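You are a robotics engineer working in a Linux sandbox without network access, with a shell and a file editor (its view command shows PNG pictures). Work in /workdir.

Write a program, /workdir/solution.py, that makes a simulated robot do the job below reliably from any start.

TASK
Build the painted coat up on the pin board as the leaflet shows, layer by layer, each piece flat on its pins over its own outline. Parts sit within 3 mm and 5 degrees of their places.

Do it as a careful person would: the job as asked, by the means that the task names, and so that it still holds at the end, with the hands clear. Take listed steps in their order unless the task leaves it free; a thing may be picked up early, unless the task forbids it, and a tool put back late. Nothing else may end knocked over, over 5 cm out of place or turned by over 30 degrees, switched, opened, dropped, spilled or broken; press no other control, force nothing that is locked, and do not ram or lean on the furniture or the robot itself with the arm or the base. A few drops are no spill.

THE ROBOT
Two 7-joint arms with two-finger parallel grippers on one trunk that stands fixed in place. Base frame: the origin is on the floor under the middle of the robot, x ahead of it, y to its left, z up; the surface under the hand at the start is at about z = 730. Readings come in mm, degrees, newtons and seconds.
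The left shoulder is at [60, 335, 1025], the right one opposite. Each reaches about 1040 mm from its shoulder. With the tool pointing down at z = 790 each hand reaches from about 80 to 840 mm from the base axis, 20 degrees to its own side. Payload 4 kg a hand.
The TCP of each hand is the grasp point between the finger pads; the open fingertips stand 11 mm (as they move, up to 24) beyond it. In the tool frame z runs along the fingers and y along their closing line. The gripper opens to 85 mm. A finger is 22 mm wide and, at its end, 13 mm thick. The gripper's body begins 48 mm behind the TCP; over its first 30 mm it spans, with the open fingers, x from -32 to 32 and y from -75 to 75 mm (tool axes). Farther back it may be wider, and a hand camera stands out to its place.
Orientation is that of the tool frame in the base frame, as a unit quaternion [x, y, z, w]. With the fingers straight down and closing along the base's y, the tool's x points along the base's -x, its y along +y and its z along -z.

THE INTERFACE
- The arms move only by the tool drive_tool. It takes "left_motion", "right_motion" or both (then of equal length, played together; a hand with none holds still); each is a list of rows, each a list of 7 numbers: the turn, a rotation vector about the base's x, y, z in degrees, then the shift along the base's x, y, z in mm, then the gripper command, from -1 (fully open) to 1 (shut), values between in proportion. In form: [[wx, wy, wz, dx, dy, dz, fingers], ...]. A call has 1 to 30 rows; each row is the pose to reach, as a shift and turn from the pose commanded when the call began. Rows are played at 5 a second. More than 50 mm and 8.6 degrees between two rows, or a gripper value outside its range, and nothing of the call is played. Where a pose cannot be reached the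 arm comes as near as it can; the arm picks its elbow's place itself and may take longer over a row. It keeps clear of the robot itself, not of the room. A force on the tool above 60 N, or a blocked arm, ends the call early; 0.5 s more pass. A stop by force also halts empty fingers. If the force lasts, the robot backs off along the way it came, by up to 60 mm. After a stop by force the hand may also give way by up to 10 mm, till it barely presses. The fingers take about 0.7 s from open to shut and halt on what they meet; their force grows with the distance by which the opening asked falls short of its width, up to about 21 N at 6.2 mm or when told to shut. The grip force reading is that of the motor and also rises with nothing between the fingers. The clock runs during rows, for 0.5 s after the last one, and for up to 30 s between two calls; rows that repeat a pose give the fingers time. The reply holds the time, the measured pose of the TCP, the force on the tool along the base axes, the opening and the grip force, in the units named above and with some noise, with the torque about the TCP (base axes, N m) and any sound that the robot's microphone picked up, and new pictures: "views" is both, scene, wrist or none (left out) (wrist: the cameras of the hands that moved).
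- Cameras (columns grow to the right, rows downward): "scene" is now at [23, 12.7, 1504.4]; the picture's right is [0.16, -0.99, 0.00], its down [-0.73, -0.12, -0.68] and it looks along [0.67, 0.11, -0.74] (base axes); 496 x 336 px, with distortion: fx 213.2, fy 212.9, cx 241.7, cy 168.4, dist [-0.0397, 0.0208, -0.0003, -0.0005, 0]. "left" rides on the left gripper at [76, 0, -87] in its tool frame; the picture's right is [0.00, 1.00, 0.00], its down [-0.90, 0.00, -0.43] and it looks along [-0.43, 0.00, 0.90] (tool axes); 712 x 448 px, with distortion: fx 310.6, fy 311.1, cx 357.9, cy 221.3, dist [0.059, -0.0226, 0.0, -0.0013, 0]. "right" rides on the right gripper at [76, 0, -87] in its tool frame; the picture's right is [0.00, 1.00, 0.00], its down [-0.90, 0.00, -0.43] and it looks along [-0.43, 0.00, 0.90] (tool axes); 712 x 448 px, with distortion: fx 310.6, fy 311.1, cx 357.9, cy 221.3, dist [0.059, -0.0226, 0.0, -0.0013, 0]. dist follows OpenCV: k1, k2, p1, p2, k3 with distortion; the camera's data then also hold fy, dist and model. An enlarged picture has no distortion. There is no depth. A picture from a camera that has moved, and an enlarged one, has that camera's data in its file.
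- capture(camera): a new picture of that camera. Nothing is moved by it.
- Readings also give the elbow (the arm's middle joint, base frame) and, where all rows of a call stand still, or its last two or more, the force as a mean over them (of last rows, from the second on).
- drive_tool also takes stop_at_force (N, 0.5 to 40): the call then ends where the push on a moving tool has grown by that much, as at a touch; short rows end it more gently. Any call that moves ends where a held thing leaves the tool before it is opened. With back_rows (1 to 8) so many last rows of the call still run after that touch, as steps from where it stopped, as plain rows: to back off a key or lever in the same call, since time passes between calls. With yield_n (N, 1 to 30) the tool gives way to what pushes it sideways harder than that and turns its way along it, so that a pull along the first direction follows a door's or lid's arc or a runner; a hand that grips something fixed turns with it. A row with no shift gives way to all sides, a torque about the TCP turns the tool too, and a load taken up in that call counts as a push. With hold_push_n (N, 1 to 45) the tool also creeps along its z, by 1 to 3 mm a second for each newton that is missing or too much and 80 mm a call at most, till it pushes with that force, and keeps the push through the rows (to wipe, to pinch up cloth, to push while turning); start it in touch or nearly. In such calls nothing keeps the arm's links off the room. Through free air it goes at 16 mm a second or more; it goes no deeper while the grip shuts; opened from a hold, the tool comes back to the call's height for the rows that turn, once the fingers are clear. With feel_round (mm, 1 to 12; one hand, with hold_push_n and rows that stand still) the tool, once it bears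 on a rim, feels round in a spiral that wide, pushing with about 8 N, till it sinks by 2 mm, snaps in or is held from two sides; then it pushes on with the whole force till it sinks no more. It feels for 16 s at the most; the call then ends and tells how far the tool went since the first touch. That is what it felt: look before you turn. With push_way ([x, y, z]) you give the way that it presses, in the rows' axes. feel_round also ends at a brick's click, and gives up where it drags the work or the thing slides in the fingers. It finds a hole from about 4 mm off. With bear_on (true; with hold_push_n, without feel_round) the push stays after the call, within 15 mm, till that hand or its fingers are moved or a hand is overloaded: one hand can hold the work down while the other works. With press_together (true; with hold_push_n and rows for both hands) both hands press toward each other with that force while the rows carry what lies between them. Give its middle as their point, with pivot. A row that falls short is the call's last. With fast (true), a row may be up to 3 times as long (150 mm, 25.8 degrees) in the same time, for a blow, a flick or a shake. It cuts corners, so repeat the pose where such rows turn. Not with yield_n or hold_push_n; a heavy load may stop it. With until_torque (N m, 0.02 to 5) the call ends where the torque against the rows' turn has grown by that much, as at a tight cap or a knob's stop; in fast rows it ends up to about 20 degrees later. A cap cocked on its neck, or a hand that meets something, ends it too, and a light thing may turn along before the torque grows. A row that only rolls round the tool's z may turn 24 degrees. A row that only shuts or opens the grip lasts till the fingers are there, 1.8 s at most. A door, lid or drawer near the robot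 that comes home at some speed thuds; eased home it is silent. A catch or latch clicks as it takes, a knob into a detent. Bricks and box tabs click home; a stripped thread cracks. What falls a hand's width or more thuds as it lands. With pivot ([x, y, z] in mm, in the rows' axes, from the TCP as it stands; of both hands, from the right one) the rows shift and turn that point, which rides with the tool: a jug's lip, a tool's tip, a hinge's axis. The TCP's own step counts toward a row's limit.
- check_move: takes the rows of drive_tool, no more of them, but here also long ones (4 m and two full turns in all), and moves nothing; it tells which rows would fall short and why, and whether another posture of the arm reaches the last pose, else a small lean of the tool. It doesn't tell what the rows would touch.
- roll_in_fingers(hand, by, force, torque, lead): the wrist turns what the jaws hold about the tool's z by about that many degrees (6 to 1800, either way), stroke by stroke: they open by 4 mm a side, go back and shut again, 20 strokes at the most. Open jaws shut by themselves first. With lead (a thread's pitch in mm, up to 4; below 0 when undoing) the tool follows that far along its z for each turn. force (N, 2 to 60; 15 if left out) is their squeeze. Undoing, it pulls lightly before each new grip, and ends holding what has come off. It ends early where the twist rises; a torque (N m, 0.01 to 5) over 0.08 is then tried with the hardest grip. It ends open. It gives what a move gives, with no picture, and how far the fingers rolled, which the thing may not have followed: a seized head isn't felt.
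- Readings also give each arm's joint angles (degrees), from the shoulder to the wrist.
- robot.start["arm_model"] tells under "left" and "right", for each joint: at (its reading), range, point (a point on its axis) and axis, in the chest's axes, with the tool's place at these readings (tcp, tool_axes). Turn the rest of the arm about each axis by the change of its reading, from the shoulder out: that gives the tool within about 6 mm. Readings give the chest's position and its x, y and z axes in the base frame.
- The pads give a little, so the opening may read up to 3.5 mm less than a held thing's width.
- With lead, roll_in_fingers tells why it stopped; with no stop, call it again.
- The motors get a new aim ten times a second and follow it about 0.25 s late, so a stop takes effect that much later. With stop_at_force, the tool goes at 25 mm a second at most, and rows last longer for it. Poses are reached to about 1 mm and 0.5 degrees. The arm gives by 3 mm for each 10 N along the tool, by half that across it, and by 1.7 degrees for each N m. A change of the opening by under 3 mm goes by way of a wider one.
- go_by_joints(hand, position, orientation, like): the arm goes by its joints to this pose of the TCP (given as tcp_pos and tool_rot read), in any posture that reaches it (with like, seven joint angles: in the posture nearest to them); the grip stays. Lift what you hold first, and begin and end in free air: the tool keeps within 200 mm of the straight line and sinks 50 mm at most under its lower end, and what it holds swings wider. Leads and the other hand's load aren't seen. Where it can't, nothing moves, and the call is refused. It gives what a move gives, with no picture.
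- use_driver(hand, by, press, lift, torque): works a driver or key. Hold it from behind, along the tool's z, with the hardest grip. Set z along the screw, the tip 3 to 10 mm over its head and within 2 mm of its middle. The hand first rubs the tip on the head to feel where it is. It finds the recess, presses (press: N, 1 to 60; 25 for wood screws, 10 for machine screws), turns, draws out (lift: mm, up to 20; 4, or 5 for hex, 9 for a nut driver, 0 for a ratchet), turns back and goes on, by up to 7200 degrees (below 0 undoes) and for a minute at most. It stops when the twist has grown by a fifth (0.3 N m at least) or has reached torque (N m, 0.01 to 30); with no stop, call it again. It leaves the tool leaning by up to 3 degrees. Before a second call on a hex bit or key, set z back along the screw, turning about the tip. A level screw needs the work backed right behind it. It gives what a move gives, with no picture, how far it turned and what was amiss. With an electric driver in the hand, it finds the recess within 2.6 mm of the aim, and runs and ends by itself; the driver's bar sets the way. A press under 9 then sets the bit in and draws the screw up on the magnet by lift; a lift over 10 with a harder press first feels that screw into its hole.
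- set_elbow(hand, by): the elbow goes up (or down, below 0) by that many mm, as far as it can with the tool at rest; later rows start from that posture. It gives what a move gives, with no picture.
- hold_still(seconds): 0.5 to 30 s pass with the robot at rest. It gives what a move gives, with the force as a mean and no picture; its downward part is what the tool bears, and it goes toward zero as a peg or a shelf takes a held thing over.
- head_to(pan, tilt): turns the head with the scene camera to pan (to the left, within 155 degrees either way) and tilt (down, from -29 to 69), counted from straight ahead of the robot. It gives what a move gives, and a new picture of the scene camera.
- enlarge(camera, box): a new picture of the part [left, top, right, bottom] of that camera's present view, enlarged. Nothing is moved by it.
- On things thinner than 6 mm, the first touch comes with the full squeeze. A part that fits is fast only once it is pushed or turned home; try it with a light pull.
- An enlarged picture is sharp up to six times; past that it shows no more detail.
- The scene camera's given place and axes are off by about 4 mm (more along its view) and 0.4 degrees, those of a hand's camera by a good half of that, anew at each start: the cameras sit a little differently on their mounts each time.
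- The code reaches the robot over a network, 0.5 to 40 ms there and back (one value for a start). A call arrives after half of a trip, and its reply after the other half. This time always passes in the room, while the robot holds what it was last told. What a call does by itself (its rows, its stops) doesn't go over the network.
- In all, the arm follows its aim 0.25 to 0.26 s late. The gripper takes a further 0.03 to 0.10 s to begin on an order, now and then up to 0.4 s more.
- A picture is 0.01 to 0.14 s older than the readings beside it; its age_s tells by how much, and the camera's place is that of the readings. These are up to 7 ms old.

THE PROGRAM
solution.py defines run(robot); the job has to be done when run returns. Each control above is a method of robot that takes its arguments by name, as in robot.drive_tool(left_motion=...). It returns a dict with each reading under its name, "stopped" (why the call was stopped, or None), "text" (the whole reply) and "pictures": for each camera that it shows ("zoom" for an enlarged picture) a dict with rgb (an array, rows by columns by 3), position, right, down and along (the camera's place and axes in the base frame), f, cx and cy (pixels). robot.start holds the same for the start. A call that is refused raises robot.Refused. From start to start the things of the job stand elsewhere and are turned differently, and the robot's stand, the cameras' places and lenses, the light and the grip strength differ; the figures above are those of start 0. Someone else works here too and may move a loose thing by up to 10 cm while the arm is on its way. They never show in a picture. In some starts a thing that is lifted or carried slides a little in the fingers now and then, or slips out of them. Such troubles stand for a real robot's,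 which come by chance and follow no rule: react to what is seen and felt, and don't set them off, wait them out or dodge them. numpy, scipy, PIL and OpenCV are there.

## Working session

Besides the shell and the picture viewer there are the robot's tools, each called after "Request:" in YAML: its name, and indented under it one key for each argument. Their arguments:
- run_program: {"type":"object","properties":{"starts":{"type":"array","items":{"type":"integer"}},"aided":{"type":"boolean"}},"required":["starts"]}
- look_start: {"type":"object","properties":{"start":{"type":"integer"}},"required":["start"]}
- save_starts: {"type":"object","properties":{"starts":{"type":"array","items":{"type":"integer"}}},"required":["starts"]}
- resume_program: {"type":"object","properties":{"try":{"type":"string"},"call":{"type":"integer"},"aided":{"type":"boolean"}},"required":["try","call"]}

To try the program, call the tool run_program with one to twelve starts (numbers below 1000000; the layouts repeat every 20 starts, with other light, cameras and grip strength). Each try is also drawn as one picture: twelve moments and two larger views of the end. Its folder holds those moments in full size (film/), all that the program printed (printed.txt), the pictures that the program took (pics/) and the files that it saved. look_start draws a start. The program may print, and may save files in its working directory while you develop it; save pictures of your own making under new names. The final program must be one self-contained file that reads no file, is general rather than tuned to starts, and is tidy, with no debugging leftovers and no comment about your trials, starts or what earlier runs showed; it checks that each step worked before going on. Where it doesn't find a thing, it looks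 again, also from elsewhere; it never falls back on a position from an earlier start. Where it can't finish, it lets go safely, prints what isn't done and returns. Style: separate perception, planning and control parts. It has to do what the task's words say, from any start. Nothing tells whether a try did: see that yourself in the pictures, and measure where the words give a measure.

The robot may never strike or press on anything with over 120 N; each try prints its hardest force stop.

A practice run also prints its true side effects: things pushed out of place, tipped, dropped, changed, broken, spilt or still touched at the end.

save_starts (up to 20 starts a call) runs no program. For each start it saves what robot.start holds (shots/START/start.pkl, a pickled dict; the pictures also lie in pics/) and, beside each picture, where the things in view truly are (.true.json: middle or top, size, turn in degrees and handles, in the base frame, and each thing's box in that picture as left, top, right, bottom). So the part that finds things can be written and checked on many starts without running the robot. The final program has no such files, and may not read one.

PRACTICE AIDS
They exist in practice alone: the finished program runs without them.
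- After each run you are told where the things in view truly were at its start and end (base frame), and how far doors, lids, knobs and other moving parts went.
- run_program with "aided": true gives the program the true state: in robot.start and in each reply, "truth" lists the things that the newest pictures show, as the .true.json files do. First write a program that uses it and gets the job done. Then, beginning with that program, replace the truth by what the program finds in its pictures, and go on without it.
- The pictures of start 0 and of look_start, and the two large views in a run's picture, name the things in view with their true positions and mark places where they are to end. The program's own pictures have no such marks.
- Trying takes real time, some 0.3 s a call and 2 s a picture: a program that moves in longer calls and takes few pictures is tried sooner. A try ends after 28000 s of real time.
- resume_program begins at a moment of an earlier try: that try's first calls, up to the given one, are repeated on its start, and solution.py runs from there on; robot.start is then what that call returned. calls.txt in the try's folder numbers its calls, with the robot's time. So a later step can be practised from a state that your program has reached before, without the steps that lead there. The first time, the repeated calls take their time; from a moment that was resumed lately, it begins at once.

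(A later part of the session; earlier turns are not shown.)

View /workdir/dev/a.png

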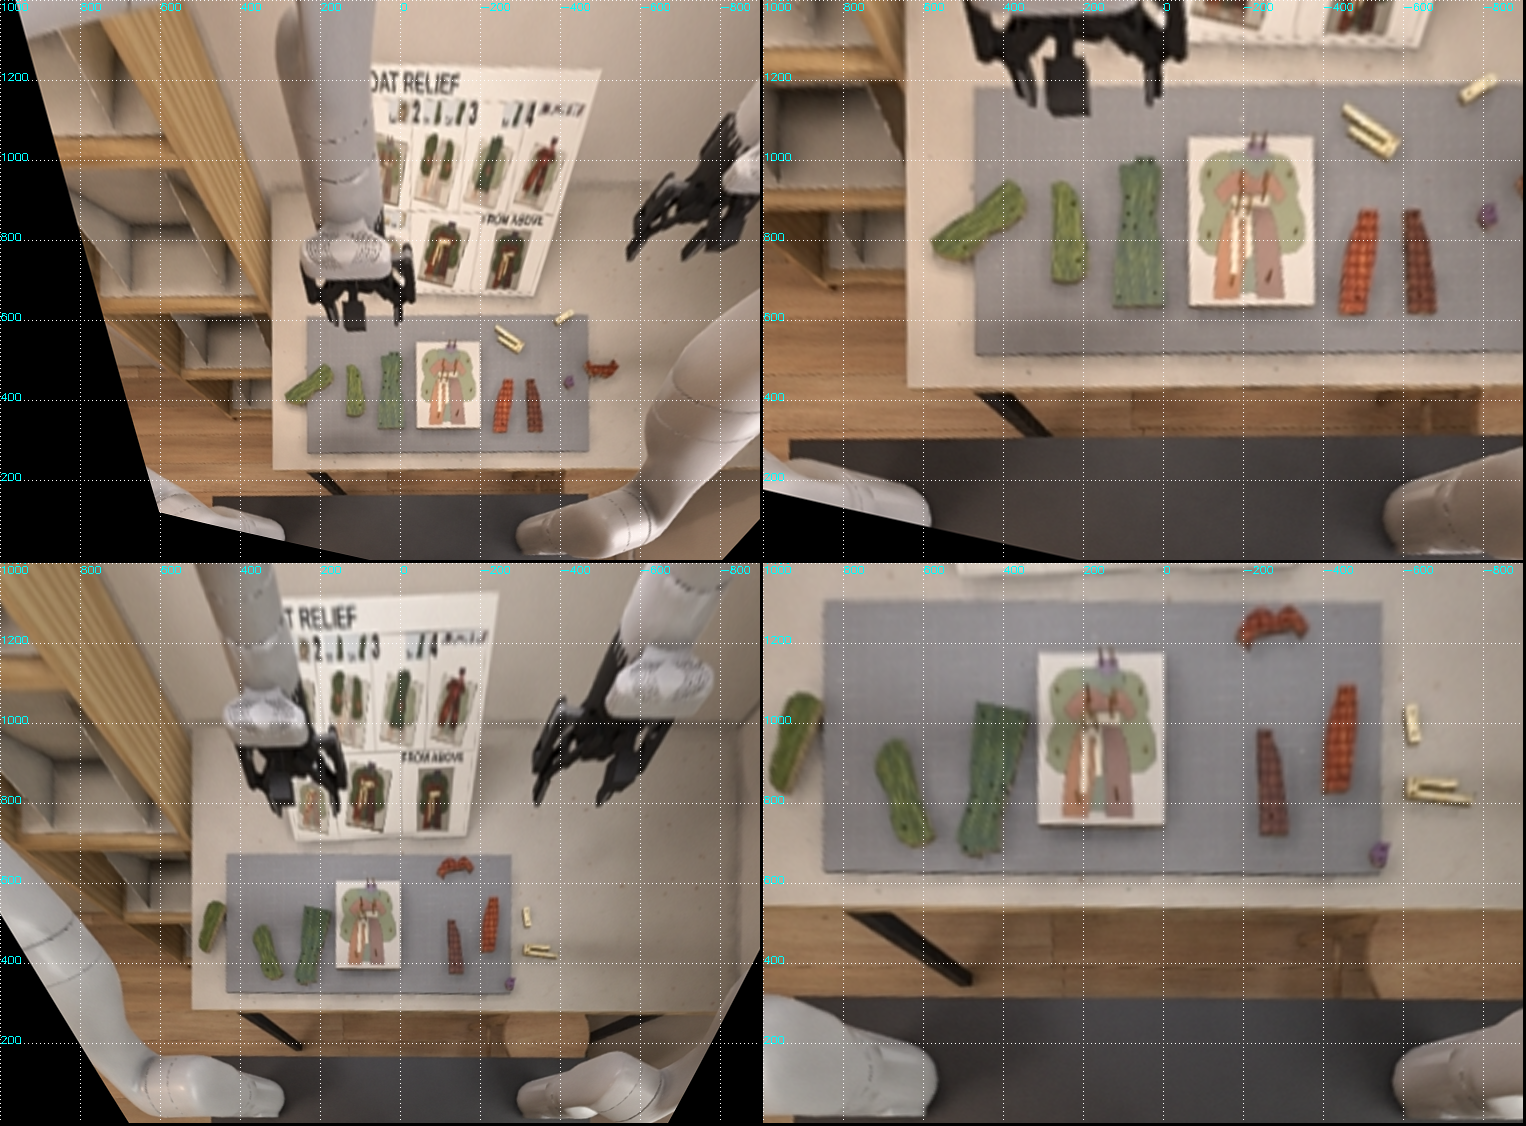

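```bash
cd /workdir; ls; ls dev runs; cat dev/base.py; cat dev/vis.py
```

```text
dev
pics
runs
shots
solution.py
start0
dev:
a.png
b.png
b1.pkl
b1.py
b2.pkl
b2.py
b3.py
base.py
c1.pkl
c1.py
c2.pkl
c2.py
c3.pkl
c3.py
c3b.pkl
c4.pkl
c4.py
c5.pkl
c5.py
c6.py
ortho.png
scenes.png
vis.py

runs:
002_start1
003_start0
004_start10
005_start10
import numpy as np, cv2, pickle, os, time
from scipy.spatial.transform import Rotation as Rot
np.set_printoptions(precision=2,suppress=True,linewidth=200)
inv=np.linalg.inv
def T(R=None,p=(0,0,0)):
    M=np.eye(4); M[:3,3]=p
    if R is not None: M[:3,:3]=R.as_matrix() if isinstance(R,Rot) else R
    return M
def app(M,P): return np.asarray(P)@M[:3,:3].T+M[:3,3]
def rv(v): return Rot.from_rotvec(v,degrees=True).as_matrix()
def unrv(R): return Rot.from_matrix(R[:3,:3]).as_rotvec(degrees=True)
DOWN=np.diag([-1.,1,-1])
def down(yaw=0,pitch=0,roll=0): return rv([0,0,yaw])@rv([0,pitch,0])@rv([roll,0,0])@DOWN
def split(R):
    q=Rot.from_matrix(R[:3,:3]@DOWN).as_quat(); yaw=np.degrees(2*np.arctan2(q[2],q[3]))
    return yaw,unrv(rv([0,0,-yaw])@R[:3,:3]@DOWN)
def wrap(a): return (a+180)%360-180
MOUNT=T(Rot.from_matrix(np.array([[0,1,0],[-0.902,0,-0.4317],[-0.4317,0,0.902]]).T),[75.6,0,-87])
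class Kin:
    def __init__(s,m,chest):
        s.at=np.array(m['at']); s.lim=np.array(m['range']); s.pt=np.array(m['point'])+chest; s.ax=np.array(m['axis']); s.ax/=np.linalg.norm(s.ax,axis=1,keepdims=True)
        s.home=T(Rot.from_matrix(np.array(m['tool_axes']).T),np.array(m['tcp'])+chest)
    def fk(s,q):
        M=np.eye(4); P=[];A=[]
        for R,p,a in zip(rv(s.ax*(q-s.at)[:,None]),s.pt,s.ax):
            P.append(app(M,p)); A.append(M[:3,:3]@a); M=M@T(R,p-R@p)
        return M@s.home,np.array(P),np.array(A)
    def ik(s,G,q,n=4):
        q=np.array(q,float)
        for _ in range(n):
            M,P,A=s.fk(q); e=np.r_[(G[:3,3]-M[:3,3])/300,np.radians(unrv(G[:3,:3]@M[:3,:3].T))]
            J=np.c_[np.cross(A,M[:3,3]-P)/300,A].T
            q+=np.degrees(J.T@np.linalg.solve(J@J.T+1e-3*np.eye(6),e))
        return q
class Arm:
    def __init__(s,robot,name):
        s.r=robot; s.n=name; s.read(robot.start); s.g=-1
        s.kin=Kin(robot.start['arm_model'][name],np.array(robot.start['chest position']))
    def read(s,rep):
        s.M=T(Rot.from_quat(rep[s.n+'_tool_rot']),rep[s.n+'_tcp_pos']); s.q=np.array(rep[s.n+'_joint angles']); s.last=rep; return rep
    def path(s,G,wind,step=45,ang=8):
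        y0,s0=split(s.M); y1,s1=split(G); dy=wrap(y1-y0)+wind; d=G[:3,3]-s.M[:3,3]
        n=max(1,int(np.ceil(max(np.linalg.norm(d)/step,np.hypot(dy,np.linalg.norm(s1-s0))/ang))))
        return [T(rv([0,0,y0+dy*t])@rv(s0+(s1-s0)*t)@DOWN,s.M[:3,3]+d*t) for t in np.arange(1,n+1)/n]
    def go(s,G,g=None,step=45,hold=2,verbose=True,**kw):
        g=s.g if g is None else g; best=None
        for wind in (0,360,-360):
            q=s.q
            for M in s.path(G,wind,60,25): q=s.kin.ik(M,q,2)
            if best is None or abs(q[6])<abs(best[1][6]): best=(wind,q)
            if abs(q[6])<178: break
        P=s.path(G,best[0],step); base=s.M
        while P:
            part,P=P[:20],P[20:]
            rows=[[*map(float,unrv(M[:3,:3]@base[:3,:3].T)),*map(float,M[:3,3]-base[:3,3]),float(g)] for M in part]
            if not P: rows+=[rows[-1]]*hold
            rep=s.read(s.r.drive_tool(**{s.n+'_motion':rows},**kw)); base=part[-1]; s.g=g
            if rep['stopped'] or 'out of reach' in rep['text']:
                print('stopped',rep['stopped'],[l for l in rep['text'].split('\n') if 'reach' in l]); break
        if verbose: print(s.n,G[:3,3],'err',s.M[:3,3]-G[:3,3],unrv(s.M@inv(G)),'q',s.q,'pred',best[1].round(),rep[s.n+'_elbow'])
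        return rep
LOG=[]
def dump(name='log.pkl'): pickle.dump(LOG,open(name,'wb'))
def aim(target,dist,yaw,pitch,roll=0):
    R=down(yaw,pitch,roll); ax=R@MOUNT[:3,2]; c=np.array(target)-ax*dist
    return T(R,c-R@MOUNT[:3,3])
def boxaround(arm,pts,margin=6):
    q=app(inv(arm.M@MOUNT),pts); x=q[:,:2]/q[:,2:]; r2=(x**2).sum(1,keepdims=True)
    uv=x*(1+0.059*r2-0.0226*r2**2)*310.6+[357.9,221.3]
    lo=np.maximum(uv.min(0)-margin,0); hi=np.minimum(uv.max(0)+margin,[712,448])
    return [int(lo[0]),int(lo[1]),int(hi[0]),int(hi[1])]
def snap(arm,tag,pts=None):
    robot=arm.r; st=arm.last
    rep=robot.enlarge(camera=arm.n,box=boxaround(arm,pts)) if pts is not None else robot.capture(camera=arm.n)
    pic=list(rep['pictures'].values())[0]
    LOG.append(dict(tag=tag,hand=arm.n,pic=pic,p=st[arm.n+'_tcp_pos'],q=st[arm.n+'_tool_rot'],j=st[arm.n+'_joint angles'],truth=rep.get('truth'),w=st[arm.n+'_gripper_width']))
def rect(cx,cy,hx,hy,z): return np.array([[cx+a*hx,cy+b*hy,z] for a in(-1,1) for b in(-1,1)],float)
import numpy as np, cv2, pickle
from scipy.spatial.transform import Rotation as Rot
from scipy.optimize import least_squares
from scipy import ndimage as ndi
np.set_printoptions(precision=2,suppress=True,linewidth=200)
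def T(R=None,p=(0,0,0)):
    M=np.eye(4); M[:3,3]=p
    if R is not None: M[:3,:3]=R.as_matrix() if isinstance(R,Rot) else R
    return M
def exp6(v): return T(Rot.from_rotvec(v[3:],degrees=True),v[:3])
def log6(M): return np.r_[M[:3,3],Rot.from_matrix(M[:3,:3]).as_rotvec(degrees=True)]
inv=np.linalg.inv
def app(M,P): return np.asarray(P)@M[:3,:3].T+M[:3,3]
def campose(pic):
    return T(Rot.from_matrix(np.array([pic['right'],pic['down'],pic['along']]).T),pic['position'])
def proj(pic,Pc):
    x=Pc[...,:2]/Pc[...,2:]
    if 'dist' in pic:
        k1,k2,p1,p2,k3=pic['dist']; r2=(x**2).sum(-1,keepdims=True); a,b=x[...,:1],x[...,1:]
        x=x*(1+k1*r2+k2*r2**2)+np.concatenate([2*p1*a*b+p2*(r2+2*a*a),p1*(r2+2*b*b)+2*p2*a*b],-1)
    return x*[pic['f'],pic.get('fy',pic['f'])]+[pic['cx'],pic['cy']]
def sample(img,uv):
    s=uv.shape[:-1]; m=uv.reshape(-1,2)
    if img.ndim==2: return ndi.map_coordinates(img,[m[:,1],m[:,0]],order=1,cval=np.nan).reshape(s)
    return np.stack([ndi.map_coordinates(img[...,c],[m[:,1],m[:,0]],order=1,cval=np.nan) for c in range(3)],-1).reshape(s+(3,))
def ortho(pic,CM,x0,x1,y0,y1,res,z=0):
    xs=np.arange(x0,x1,res); ys=np.arange(y1,y0,-res); X,Y=np.meshgrid(xs,ys)
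    uv=proj(pic,app(CM,np.stack([X,Y,0*X+z],-1))).astype(np.float32)
    return cv2.remap(pic['rgb'],uv[...,0],uv[...,1],cv2.INTER_CUBIC)
def polypts(poly,step,z=0,closed=True,trim=1.0):
    P=[];N=[];I=[]
    poly=np.array(poly,float)
    for i in range(len(poly)-(0 if closed else 1)):
        a,b=poly[i],poly[(i+1)%len(poly)]; L=np.linalg.norm(b-a); t=(b-a)/L
        if L<2*trim+.2: continue
        for s in np.linspace(trim,L-trim,max(2,int(L/step))): P.append([*(a+t*s),z]); N.append([t[1],-t[0],0]); I.append(i)
    return np.array(P),np.array(N),np.array(I)
def search(pic,CM,P,N,rng,mode,n=41,img=None):
    s=np.linspace(-rng,rng,n)
    Q=P[:,None]+N[:,None]*s[None,:,None]
    g=img if img is not None else pic['rgb'].astype(float).mean(2)
    tn=np.cross(N,[0,0,1])
    v=np.mean([sample(g,proj(pic,app(CM,Q+tn[:,None]*k))) for k in(-.4,0,.4)],0)
    if mode=='fall': r=-np.gradient(v,axis=1)
    elif mode=='rise': r=np.gradient(v,axis=1)
    elif mode=='abs': r=np.abs(np.gradient(v,axis=1)) if v.ndim==2 else np.linalg.norm(np.gradient(v,axis=1),axis=2)
    elif mode=='line': r=-v
    bad=np.isnan(r).any(1); r=ndi.gaussian_filter1d(np.nan_to_num(r),1.5,axis=1)
    k=r[:,1:-1].argmax(1)+1; i=np.arange(len(P)); a,b,c=r[i,k-1],r[i,k],r[i,k+1]
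    d=np.clip(0.5*(a-c)/np.minimum(a-2*b+c,-1e-9),-1,1); off=s[k]+d*(s[1]-s[0])
    ok=~bad&(k>1)&(k<n-2)
    return off,ok,b
def fitpose(pic,CM,P,N,off,ok,sc=0.3):
    uv=proj(pic,app(CM,P+N*off[:,None]))[ok]; P=P[ok]; N=N[ok]
    tn=np.cross(N,[0,0,1]); t=proj(pic,app(CM,P+tn*.1))-proj(pic,app(CM,P)); t/=np.linalg.norm(t,axis=1,keepdims=True); n=np.c_[t[:,1],-t[:,0]]
    f=lambda v:((proj(pic,app(CM@exp6(v),P))-uv)*n).sum(1)
    r=least_squares(f,np.zeros(6),loss='cauchy',f_scale=sc)
    return CM@exp6(r.x),r.fun,(P,uv,n)
def sheet(ims,name,nc=3,scale=1):
    out=[]
    h=max(i.shape[0] for i in ims)+3; w=max(i.shape[1] for i in ims)+3
    for im in ims:
        a=np.zeros((h,w,3),np.uint8); a[:im.shape[0],:im.shape[1]]=im; out.append(a)
    while len(out)%nc: out.append(np.zeros_like(out[0]))
    g=np.vstack([np.hstack(out[i:i+nc]) for i in range(0,len(out),nc)])[...,::-1]
    cv2.imwrite(name,cv2.resize(g,None,fx=scale,fy=scale,interpolation=cv2.INTER_AREA) if scale!=1 else g)
```

```bash
cd /workdir; cat solution.py | sed -n '/^def run/,$p'; cat dev/c1.py; cat dev/c5.py | head -120
```

```text
def run(robot):
    L=Arm(robot,'left'); R=Arm(robot,'right')
    tr={t['name']:t for t in robot.start['truth']}
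    L.go(T(down(30),[350,430,1020])); R.go(T(down(-30),[350,-430,1020]))
    B=np.array([430,30,748])
    for A,home in ((R,T(down(-30),[350,-430,1020])),(L,T(down(30),[350,430,1020]))):
        s=1 if A is L else -1
        for (yaw,pitch,dist) in [(10,15,255),(10,-15,255),(80,22,215),(100,-10,215),(170,0,250),(260,15,220)]:
            A.go(aim(B+rv([0,0,yaw*s])@[-15,0,0],dist,yaw*s,pitch))
            snap(A,'board',rect(430,30,105,78,748))
            if A is L:
                for (bx,by,hx,hy) in ((5,30,30,25),(15,90,25,20),(0,-80,35,25),(-54,20,15,50),(52,20,15,50)):
                    snap(A,'pins',np.r_[rect(430+by,30-bx,hy,hx,748),rect(430+by,30-bx,hy*.6,hx*.6,785)])
        for n,t in tr.items():
            if t['size'][2]!=9 or (('olive' in n)!=(A is L)): continue
            c=np.array(t['centre'])+[0,0,4.5]; sx,sy=t['size'][:2]; P=T(rv([0,0,t['yaw']]),c)
            yaw=t['yaw']+(0 if sy>sx else 90)+7
            yaw=min((wrap(yaw),wrap(yaw+180)),key=lambda a:abs(wrap(a-s*30)))
            for k,(dy,pitch) in enumerate(((0,25.5),(20,0),(-90*s,0))):
                A.go(aim(c,200 if k==0 else 190,yaw+dy,pitch))
                snap(A,n,app(P,rect(0,0,sx/2+3,sy/2+3,0)))
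                if k==0 and max(sx,sy)>100:
                    m=3 if sy>150 else 2
                    for j in range(m): snap(A,n,app(P,rect(0,(j+.5)*sy/m-sy/2,sx/2+2,sy/m/2+4,0)))
        A.go(T(A.M[:3,:3],[*A.M[:2,3],950])); A.go(home)
    dump()
from vis import *
L=pickle.load(open('../runs/005_start10/log.pkl','rb'))
segs,nprint,*_=pickle.load(open('b2.pkl','rb'))
B0=T(Rot.from_euler('z',-90,degrees=True),[430,30,748])
def pts(segs):
    P=[];N=[];I=[];S=[]
    for k,s in enumerate(segs):
        p,n,_=polypts(s,1.2,closed=False,trim=1.2); P+=list(p); N+=list(n); I+=[k]*len(p); S+=list(np.linalg.norm(p[:,:2]-s[0],axis=1)/np.linalg.norm(s[1]-s[0]))
    return map(np.array,(P,N,I,S))
def gn(f,x,scs,nd=None):
    for sc in scs:
        r=f(x); J=np.stack([(f(x+1e-4*e)-r)/1e-4 for e in np.eye(len(x))],1); w=1/np.sqrt(1+(r/sc)**2)
        if nd: w[-nd:]=1
        x=x-np.linalg.lstsq(J*w[:,None],r*w,rcond=None)[0]
    return x
views={h:[i for i,e in enumerate(L) if e['hand']==h and e['tag'] in('board','pins')] for h in('left','right')}
GL={}
for i in views['left']+views['right']:
    g=L[i]['pic']['rgb'].astype(float).mean(2); k=9 if L[i]['tag']=='board' else 15
    GL[i]=np.log(g+5)-np.log(cv2.morphologyEx(g,cv2.MORPH_CLOSE,np.ones((k,k)))+5)
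X={h:np.zeros(12) for h in views}
CMf=lambda i,x:inv(campose(L[i]['pic'])@exp6(x[:6]))@B0@exp6(x[6:12])
def observe(i,CM,rng,P,N,I,edges):
    pic=L[i]['pic']; m=I<nprint
    off,ok,b=search(pic,CM,P[m],N[m],rng,'line',img=GL[i]); ok&=b>0.08
    off2,ok2,b2=search(pic,CM,P[~m],N[~m],rng,'fall'); off=np.r_[off,off2]; ok=np.r_[ok&(edges<2),ok2&(edges>0)]
    tn=np.cross(N,[0,0,1]); t=proj(pic,app(CM,P+tn*.1))-proj(pic,app(CM,P)); t/=np.linalg.norm(t,axis=1,keepdims=True); n=np.c_[t[:,1],-t[:,0]]
    s=((proj(pic,app(CM,P+N*.1))-proj(pic,app(CM,P)))*n).sum(1)*10
    return ok,proj(pic,app(CM,P+N*off[:,None])),n/s[:,None],off
for it,(rng,edges) in enumerate(((7,2),(4,2),(2,1),(1.2,0),(1,0),(1,0),(1,0))):
    P,N,I,S=pts(segs)
    for h in views:
        vs=[i for i in views[h] if it>1 or L[i]['tag']=='board']
        O={i:observe(i,CMf(i,X[h]),rng,P,N,I,edges) for i in vs}
        f=lambda x:np.concatenate([((proj(L[i]['pic'],app(CMf(i,x),P[O[i][0]]))-O[i][1][O[i][0]])*O[i][2][O[i][0]]).sum(1) for i in vs])
        X[h]=gn(f,X[h],[rng/3,rng/6,rng/10]); print(it,h,X[h],np.median(abs(f(X[h]))).round(3))
    if it>=3:
        O=[observe(i,CMf(i,X['left']),1,P,N,I,1) for i in views['left']]
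        off=np.array([np.where(o[0],o[3],np.nan) for o in O]); med=np.nanmedian(off,0)
        for k in range(len(segs)):
            m=(I==k)&~np.isnan(med); c=gn(lambda c:c[0]*(1-S[m])+c[1]*S[m]-med[m],np.zeros(2),[.5,.2,.1]); res=med[m]-(c[0]*(1-S[m])+c[1]*S[m])
            if k<nprint: segs[k]+=c[:,None]*N[m][0,:2]
            if it==6 and (k>=nprint or np.percentile(abs(res),90)>.1): print(k,segs[k].ravel(),c,res[::max(1,len(res)//12)])
for h in views:
    for i in views[h]:
        if L[i]['tag']=='board' or i%3==0:
            ok,uv,n,off=observe(i,CMf(i,X[h]),1,P,N,I,0)
            c=gn(lambda c:(N[ok,:2]@c)-off[ok],np.zeros(2),[.5,.2,.1]); print(h,i,c,np.median(abs(N[ok,:2]@c-off[ok])).round(3))
pickle.dump((segs,nprint,X),open('c1.pkl','wb'))
from vis import *
exec(open('c1.py').read().split('views={')[0])
out=pickle.load(open('c3b.pkl','rb')); pins,H=pickle.load(open('c3.pkl','rb'))
def a(px,x0,y1,ox,s): return [((u-ox)*.1/s+x0,y1-v*.1/s) for u,v in px]
D={
'left olive sleeve':(a([(222,37),(152,52),(81,110),(42,192),(46,316),(75,413),(30,535),(26,680),(95,753),(184,773),(272,749),(261,401),(285,286),(292,62)],-29,71.5,0,.55),a([(100,210),(100,630)],-29,71.5,0,.55),[2,4]),
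'right olive sleeve':(a([(424,30),(353,49),(366,238),(353,705),(432,723),(530,717),(604,645),(602,476),(549,336),(561,253),(535,134),(487,61)],-28,67.5,323,.55),a([(500,185),(538,582)],-28,67.5,323,.55),[3,5]),
'olive underlayer':(a([(827,27),(821,76),(712,83),(712,165),(739,318),(730,440),(690,652),(664,1050),(672,1061),(1020,1061),(1027,1050),(1005,652),(970,457),(977,313),(1006,180),(1009,107),(968,90),(962,27)],-38,98.5,635,.55),a([(861,64),(932,64),(777,312),(947,322),(777,428),(929,428),(752,517),(824,517),(963,981)],-38,98.5,635,.55),[0,1,6,7,8,9,10,11,13]),
'chestnut checked skirt panel':(a([(1224,23),(1218,92),(1183,148),(1146,250),(1115,389),(1087,739),(1264,737),(1290,568),(1322,405),(1351,150),(1346,23)],-29,69.5,1057,.55),a([(1272,58),(1247,148),(1319,148),(1206,640)],-29,69.5,1057,.55),[8,10,11,12]),
'brown checked skirt panel':(a([(1402,29),(1413,330),(1432,737),(1620,741),(1604,514),(1569,243),(1542,173),(1507,95),(1509,28)],-24.5,69.5,1380,.55),a([(1466,62),(1503,617)],-24.5,69.5,1380,.55),[9,13]),
'cream belt ties':(a([(1688,23),(1677,487),(1721,472),(1737,99),(1776,99),(1780,372),(1824,350),(1824,23)],-18,46.5,1654,.55),a([(1717,61),(1789,61)],-18,46.5,1654,.55),[10,11]),
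'chestnut bodice':(a([(317,44),(217,89),(38,281),(168,446),(241,315),(667,315),(689,287),(759,424),(863,337),(763,152),(684,72),(605,95),(523,160),(408,60)],-50.5,27.5,0,.9),a([(337,201),(616,218)],-50.5,27.5,0,.9),[6,7]),
'violet collar':(a([(955,43),(954,173),(1075,245),(1208,165),(1199,43)],-19,16,913,.9),a([(1021,114),(1137,115)],-19,16,913,.9),[0,1]),
'cream belt':(a([(1300,41),(1298,163),(1510,170),(1720,166),(1717,39),(1510,52)],-28,12,1259,.9),a([(1386,102),(1634,103)],-28,12,1259,.9),[8,9])}
def circ(pic,CM,c):
    th=np.linspace(0,2*np.pi,48,endpoint=False); N=np.c_[np.cos(th),np.sin(th),0*th]
    g=np.log(pic['rgb'].astype(float).max(2)+10); r=2.45
    for _ in range(3):
        off,ok,b=search(pic,CM,np.r_[c,0]+N*r,N,.7,'rise',img=g)
        if ok.sum()<20: return None
        x=gn(lambda x:(N[:,:2]@x[:2]+x[2]-off)[ok],np.zeros(3),[.3,.15,.1]); c=c+x[:2]; r+=x[2]
    return c,r
res={}
for n,(poly,holes,pi) in D.items():
    ix,CM,sx,sy=out[n]; use=ix[:-2]; poly=np.array(poly); holes=np.array(holes)
    if n=='olive underlayer': use=use+[ix[-2]]
    for it in range(3):
        P,N,I=polypts(poly,.7,trim=.8); offs=[]
        for i in use:
            pic=L[i]['pic']; g=np.log(pic['rgb'].astype(float)+10); ch=g-g.mean(2,keepdims=True)
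            if 'cream' in n: ch=np.concatenate([g[...,:2]*.7,ch[...,2:]],2)
            off,ok,b=search(pic,CM[i],P,N,1.,'abs',img=ch if 'cream' in n else np.sqrt(pic['rgb'].astype(float))*0+pic['rgb'].astype(float))
            c=inv(CM[i])[:3,3]; ok&=((c-P)*N).sum(1)<(12 if i!=ix[-2] else -5); ok&=b>np.median(b)*.3
            offs.append(np.where(ok,off,np.nan))
        med=np.nanmedian(offs,0); lines=[]
        for k in range(len(poly)):
            A,B=poly[k],poly[(k+1)%len(poly)]; m=(I==k)&~np.isnan(med); t=(B-A)/np.linalg.norm(B-A); nn=np.array([t[1],-t[0]]); c=np.zeros(2)
            if m.sum()>3:
                S=(P[m,:2]-A)@t/np.linalg.norm(B-A); c=gn(lambda c:np.r_[c[0]*(1-S)+c[1]*S-med[m],.3*(c[0]-c[1])],c,[.5,.2,.1],1); r=med[m]-(c[0]*(1-S)+c[1]*S)
                if it==2 and np.percentile(abs(r),85)>.12: print('   ',n,k,A,B,r[::max(1,len(r)//14)])
            lines.append((nn,c,A,B))
        new=[]
        for k in range(len(poly)):
            (n0,c0,_,_),(n1,c1,_,_)=lines[k-1],lines[k]
            new.append(poly[k]+np.linalg.lstsq(np.r_[[n0,n1],np.eye(2)*.05],[c0[1],c1[0],0,0],rcond=None)[0])
        poly=np.array(new)
    hh=[]
    for c in holes:
        r=[circ(L[i]['pic'],CM[i],c) for i in use]; r=[x for x in r if x]; hh.append(np.r_[np.mean([x[0] for x in r],0),np.mean([x[1] for x in r])])
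    hh=np.array(hh); q=pins[pi]
    z=lambda p:p[:,0]+1j*p[:,1]
    zh,zq=z(hh),z(q); s=np.vdot(zh-zh.mean(),zq-zq.mean())/np.vdot(zh-zh.mean(),zh-zh.mean()); rot=s/abs(s)
    tf=lambda p:(z(p)-zh.mean())*rot+zq.mean(); zp=tf(poly); pb=np.c_[zp.real,zp.imag]
    print(n,'scale %.4f rot %.2f'%(abs(s),np.degrees(np.angle(s))),'r',hh[:,2],'res',abs(tf(hh)-zq),'size',np.ptp(pb,axis=0))
    res[n]=(pb,pi)
pickle.dump(res,open('c5.pkl','wb'))
segs,nprint,X=pickle.load(open('c1.pkl','rb'))
for n,(pb,pi) in res.items():
    P,N,I=polypts(pb,1); A=[];b=[]
    for p,nn in zip(P,N):
        for s in segs[:nprint]:
            t=s[1]-s[0]; l=np.linalg.norm(t); t/=l; u=(p[:2]-s[0])@t; d=(s[0]+t*u-p[:2])@nn[:2]
            if 0<u<l and abs(t@nn[:2])<.06 and abs(d)<.8 and np.linalg.norm(s[0]+t*u-p[:2])<.8: A.append([nn[0],nn[1],np.cross(p-P.mean(0),nn)[2]*np.pi/180,1]); b.append(d)
    if b: c=gn(lambda c:np.array(A)@c-b,np.zeros(4),[.5,.2,.1]); print(n,len(b),'vs print',c,np.median(abs(np.array(A)@c-b)).round(3))
```

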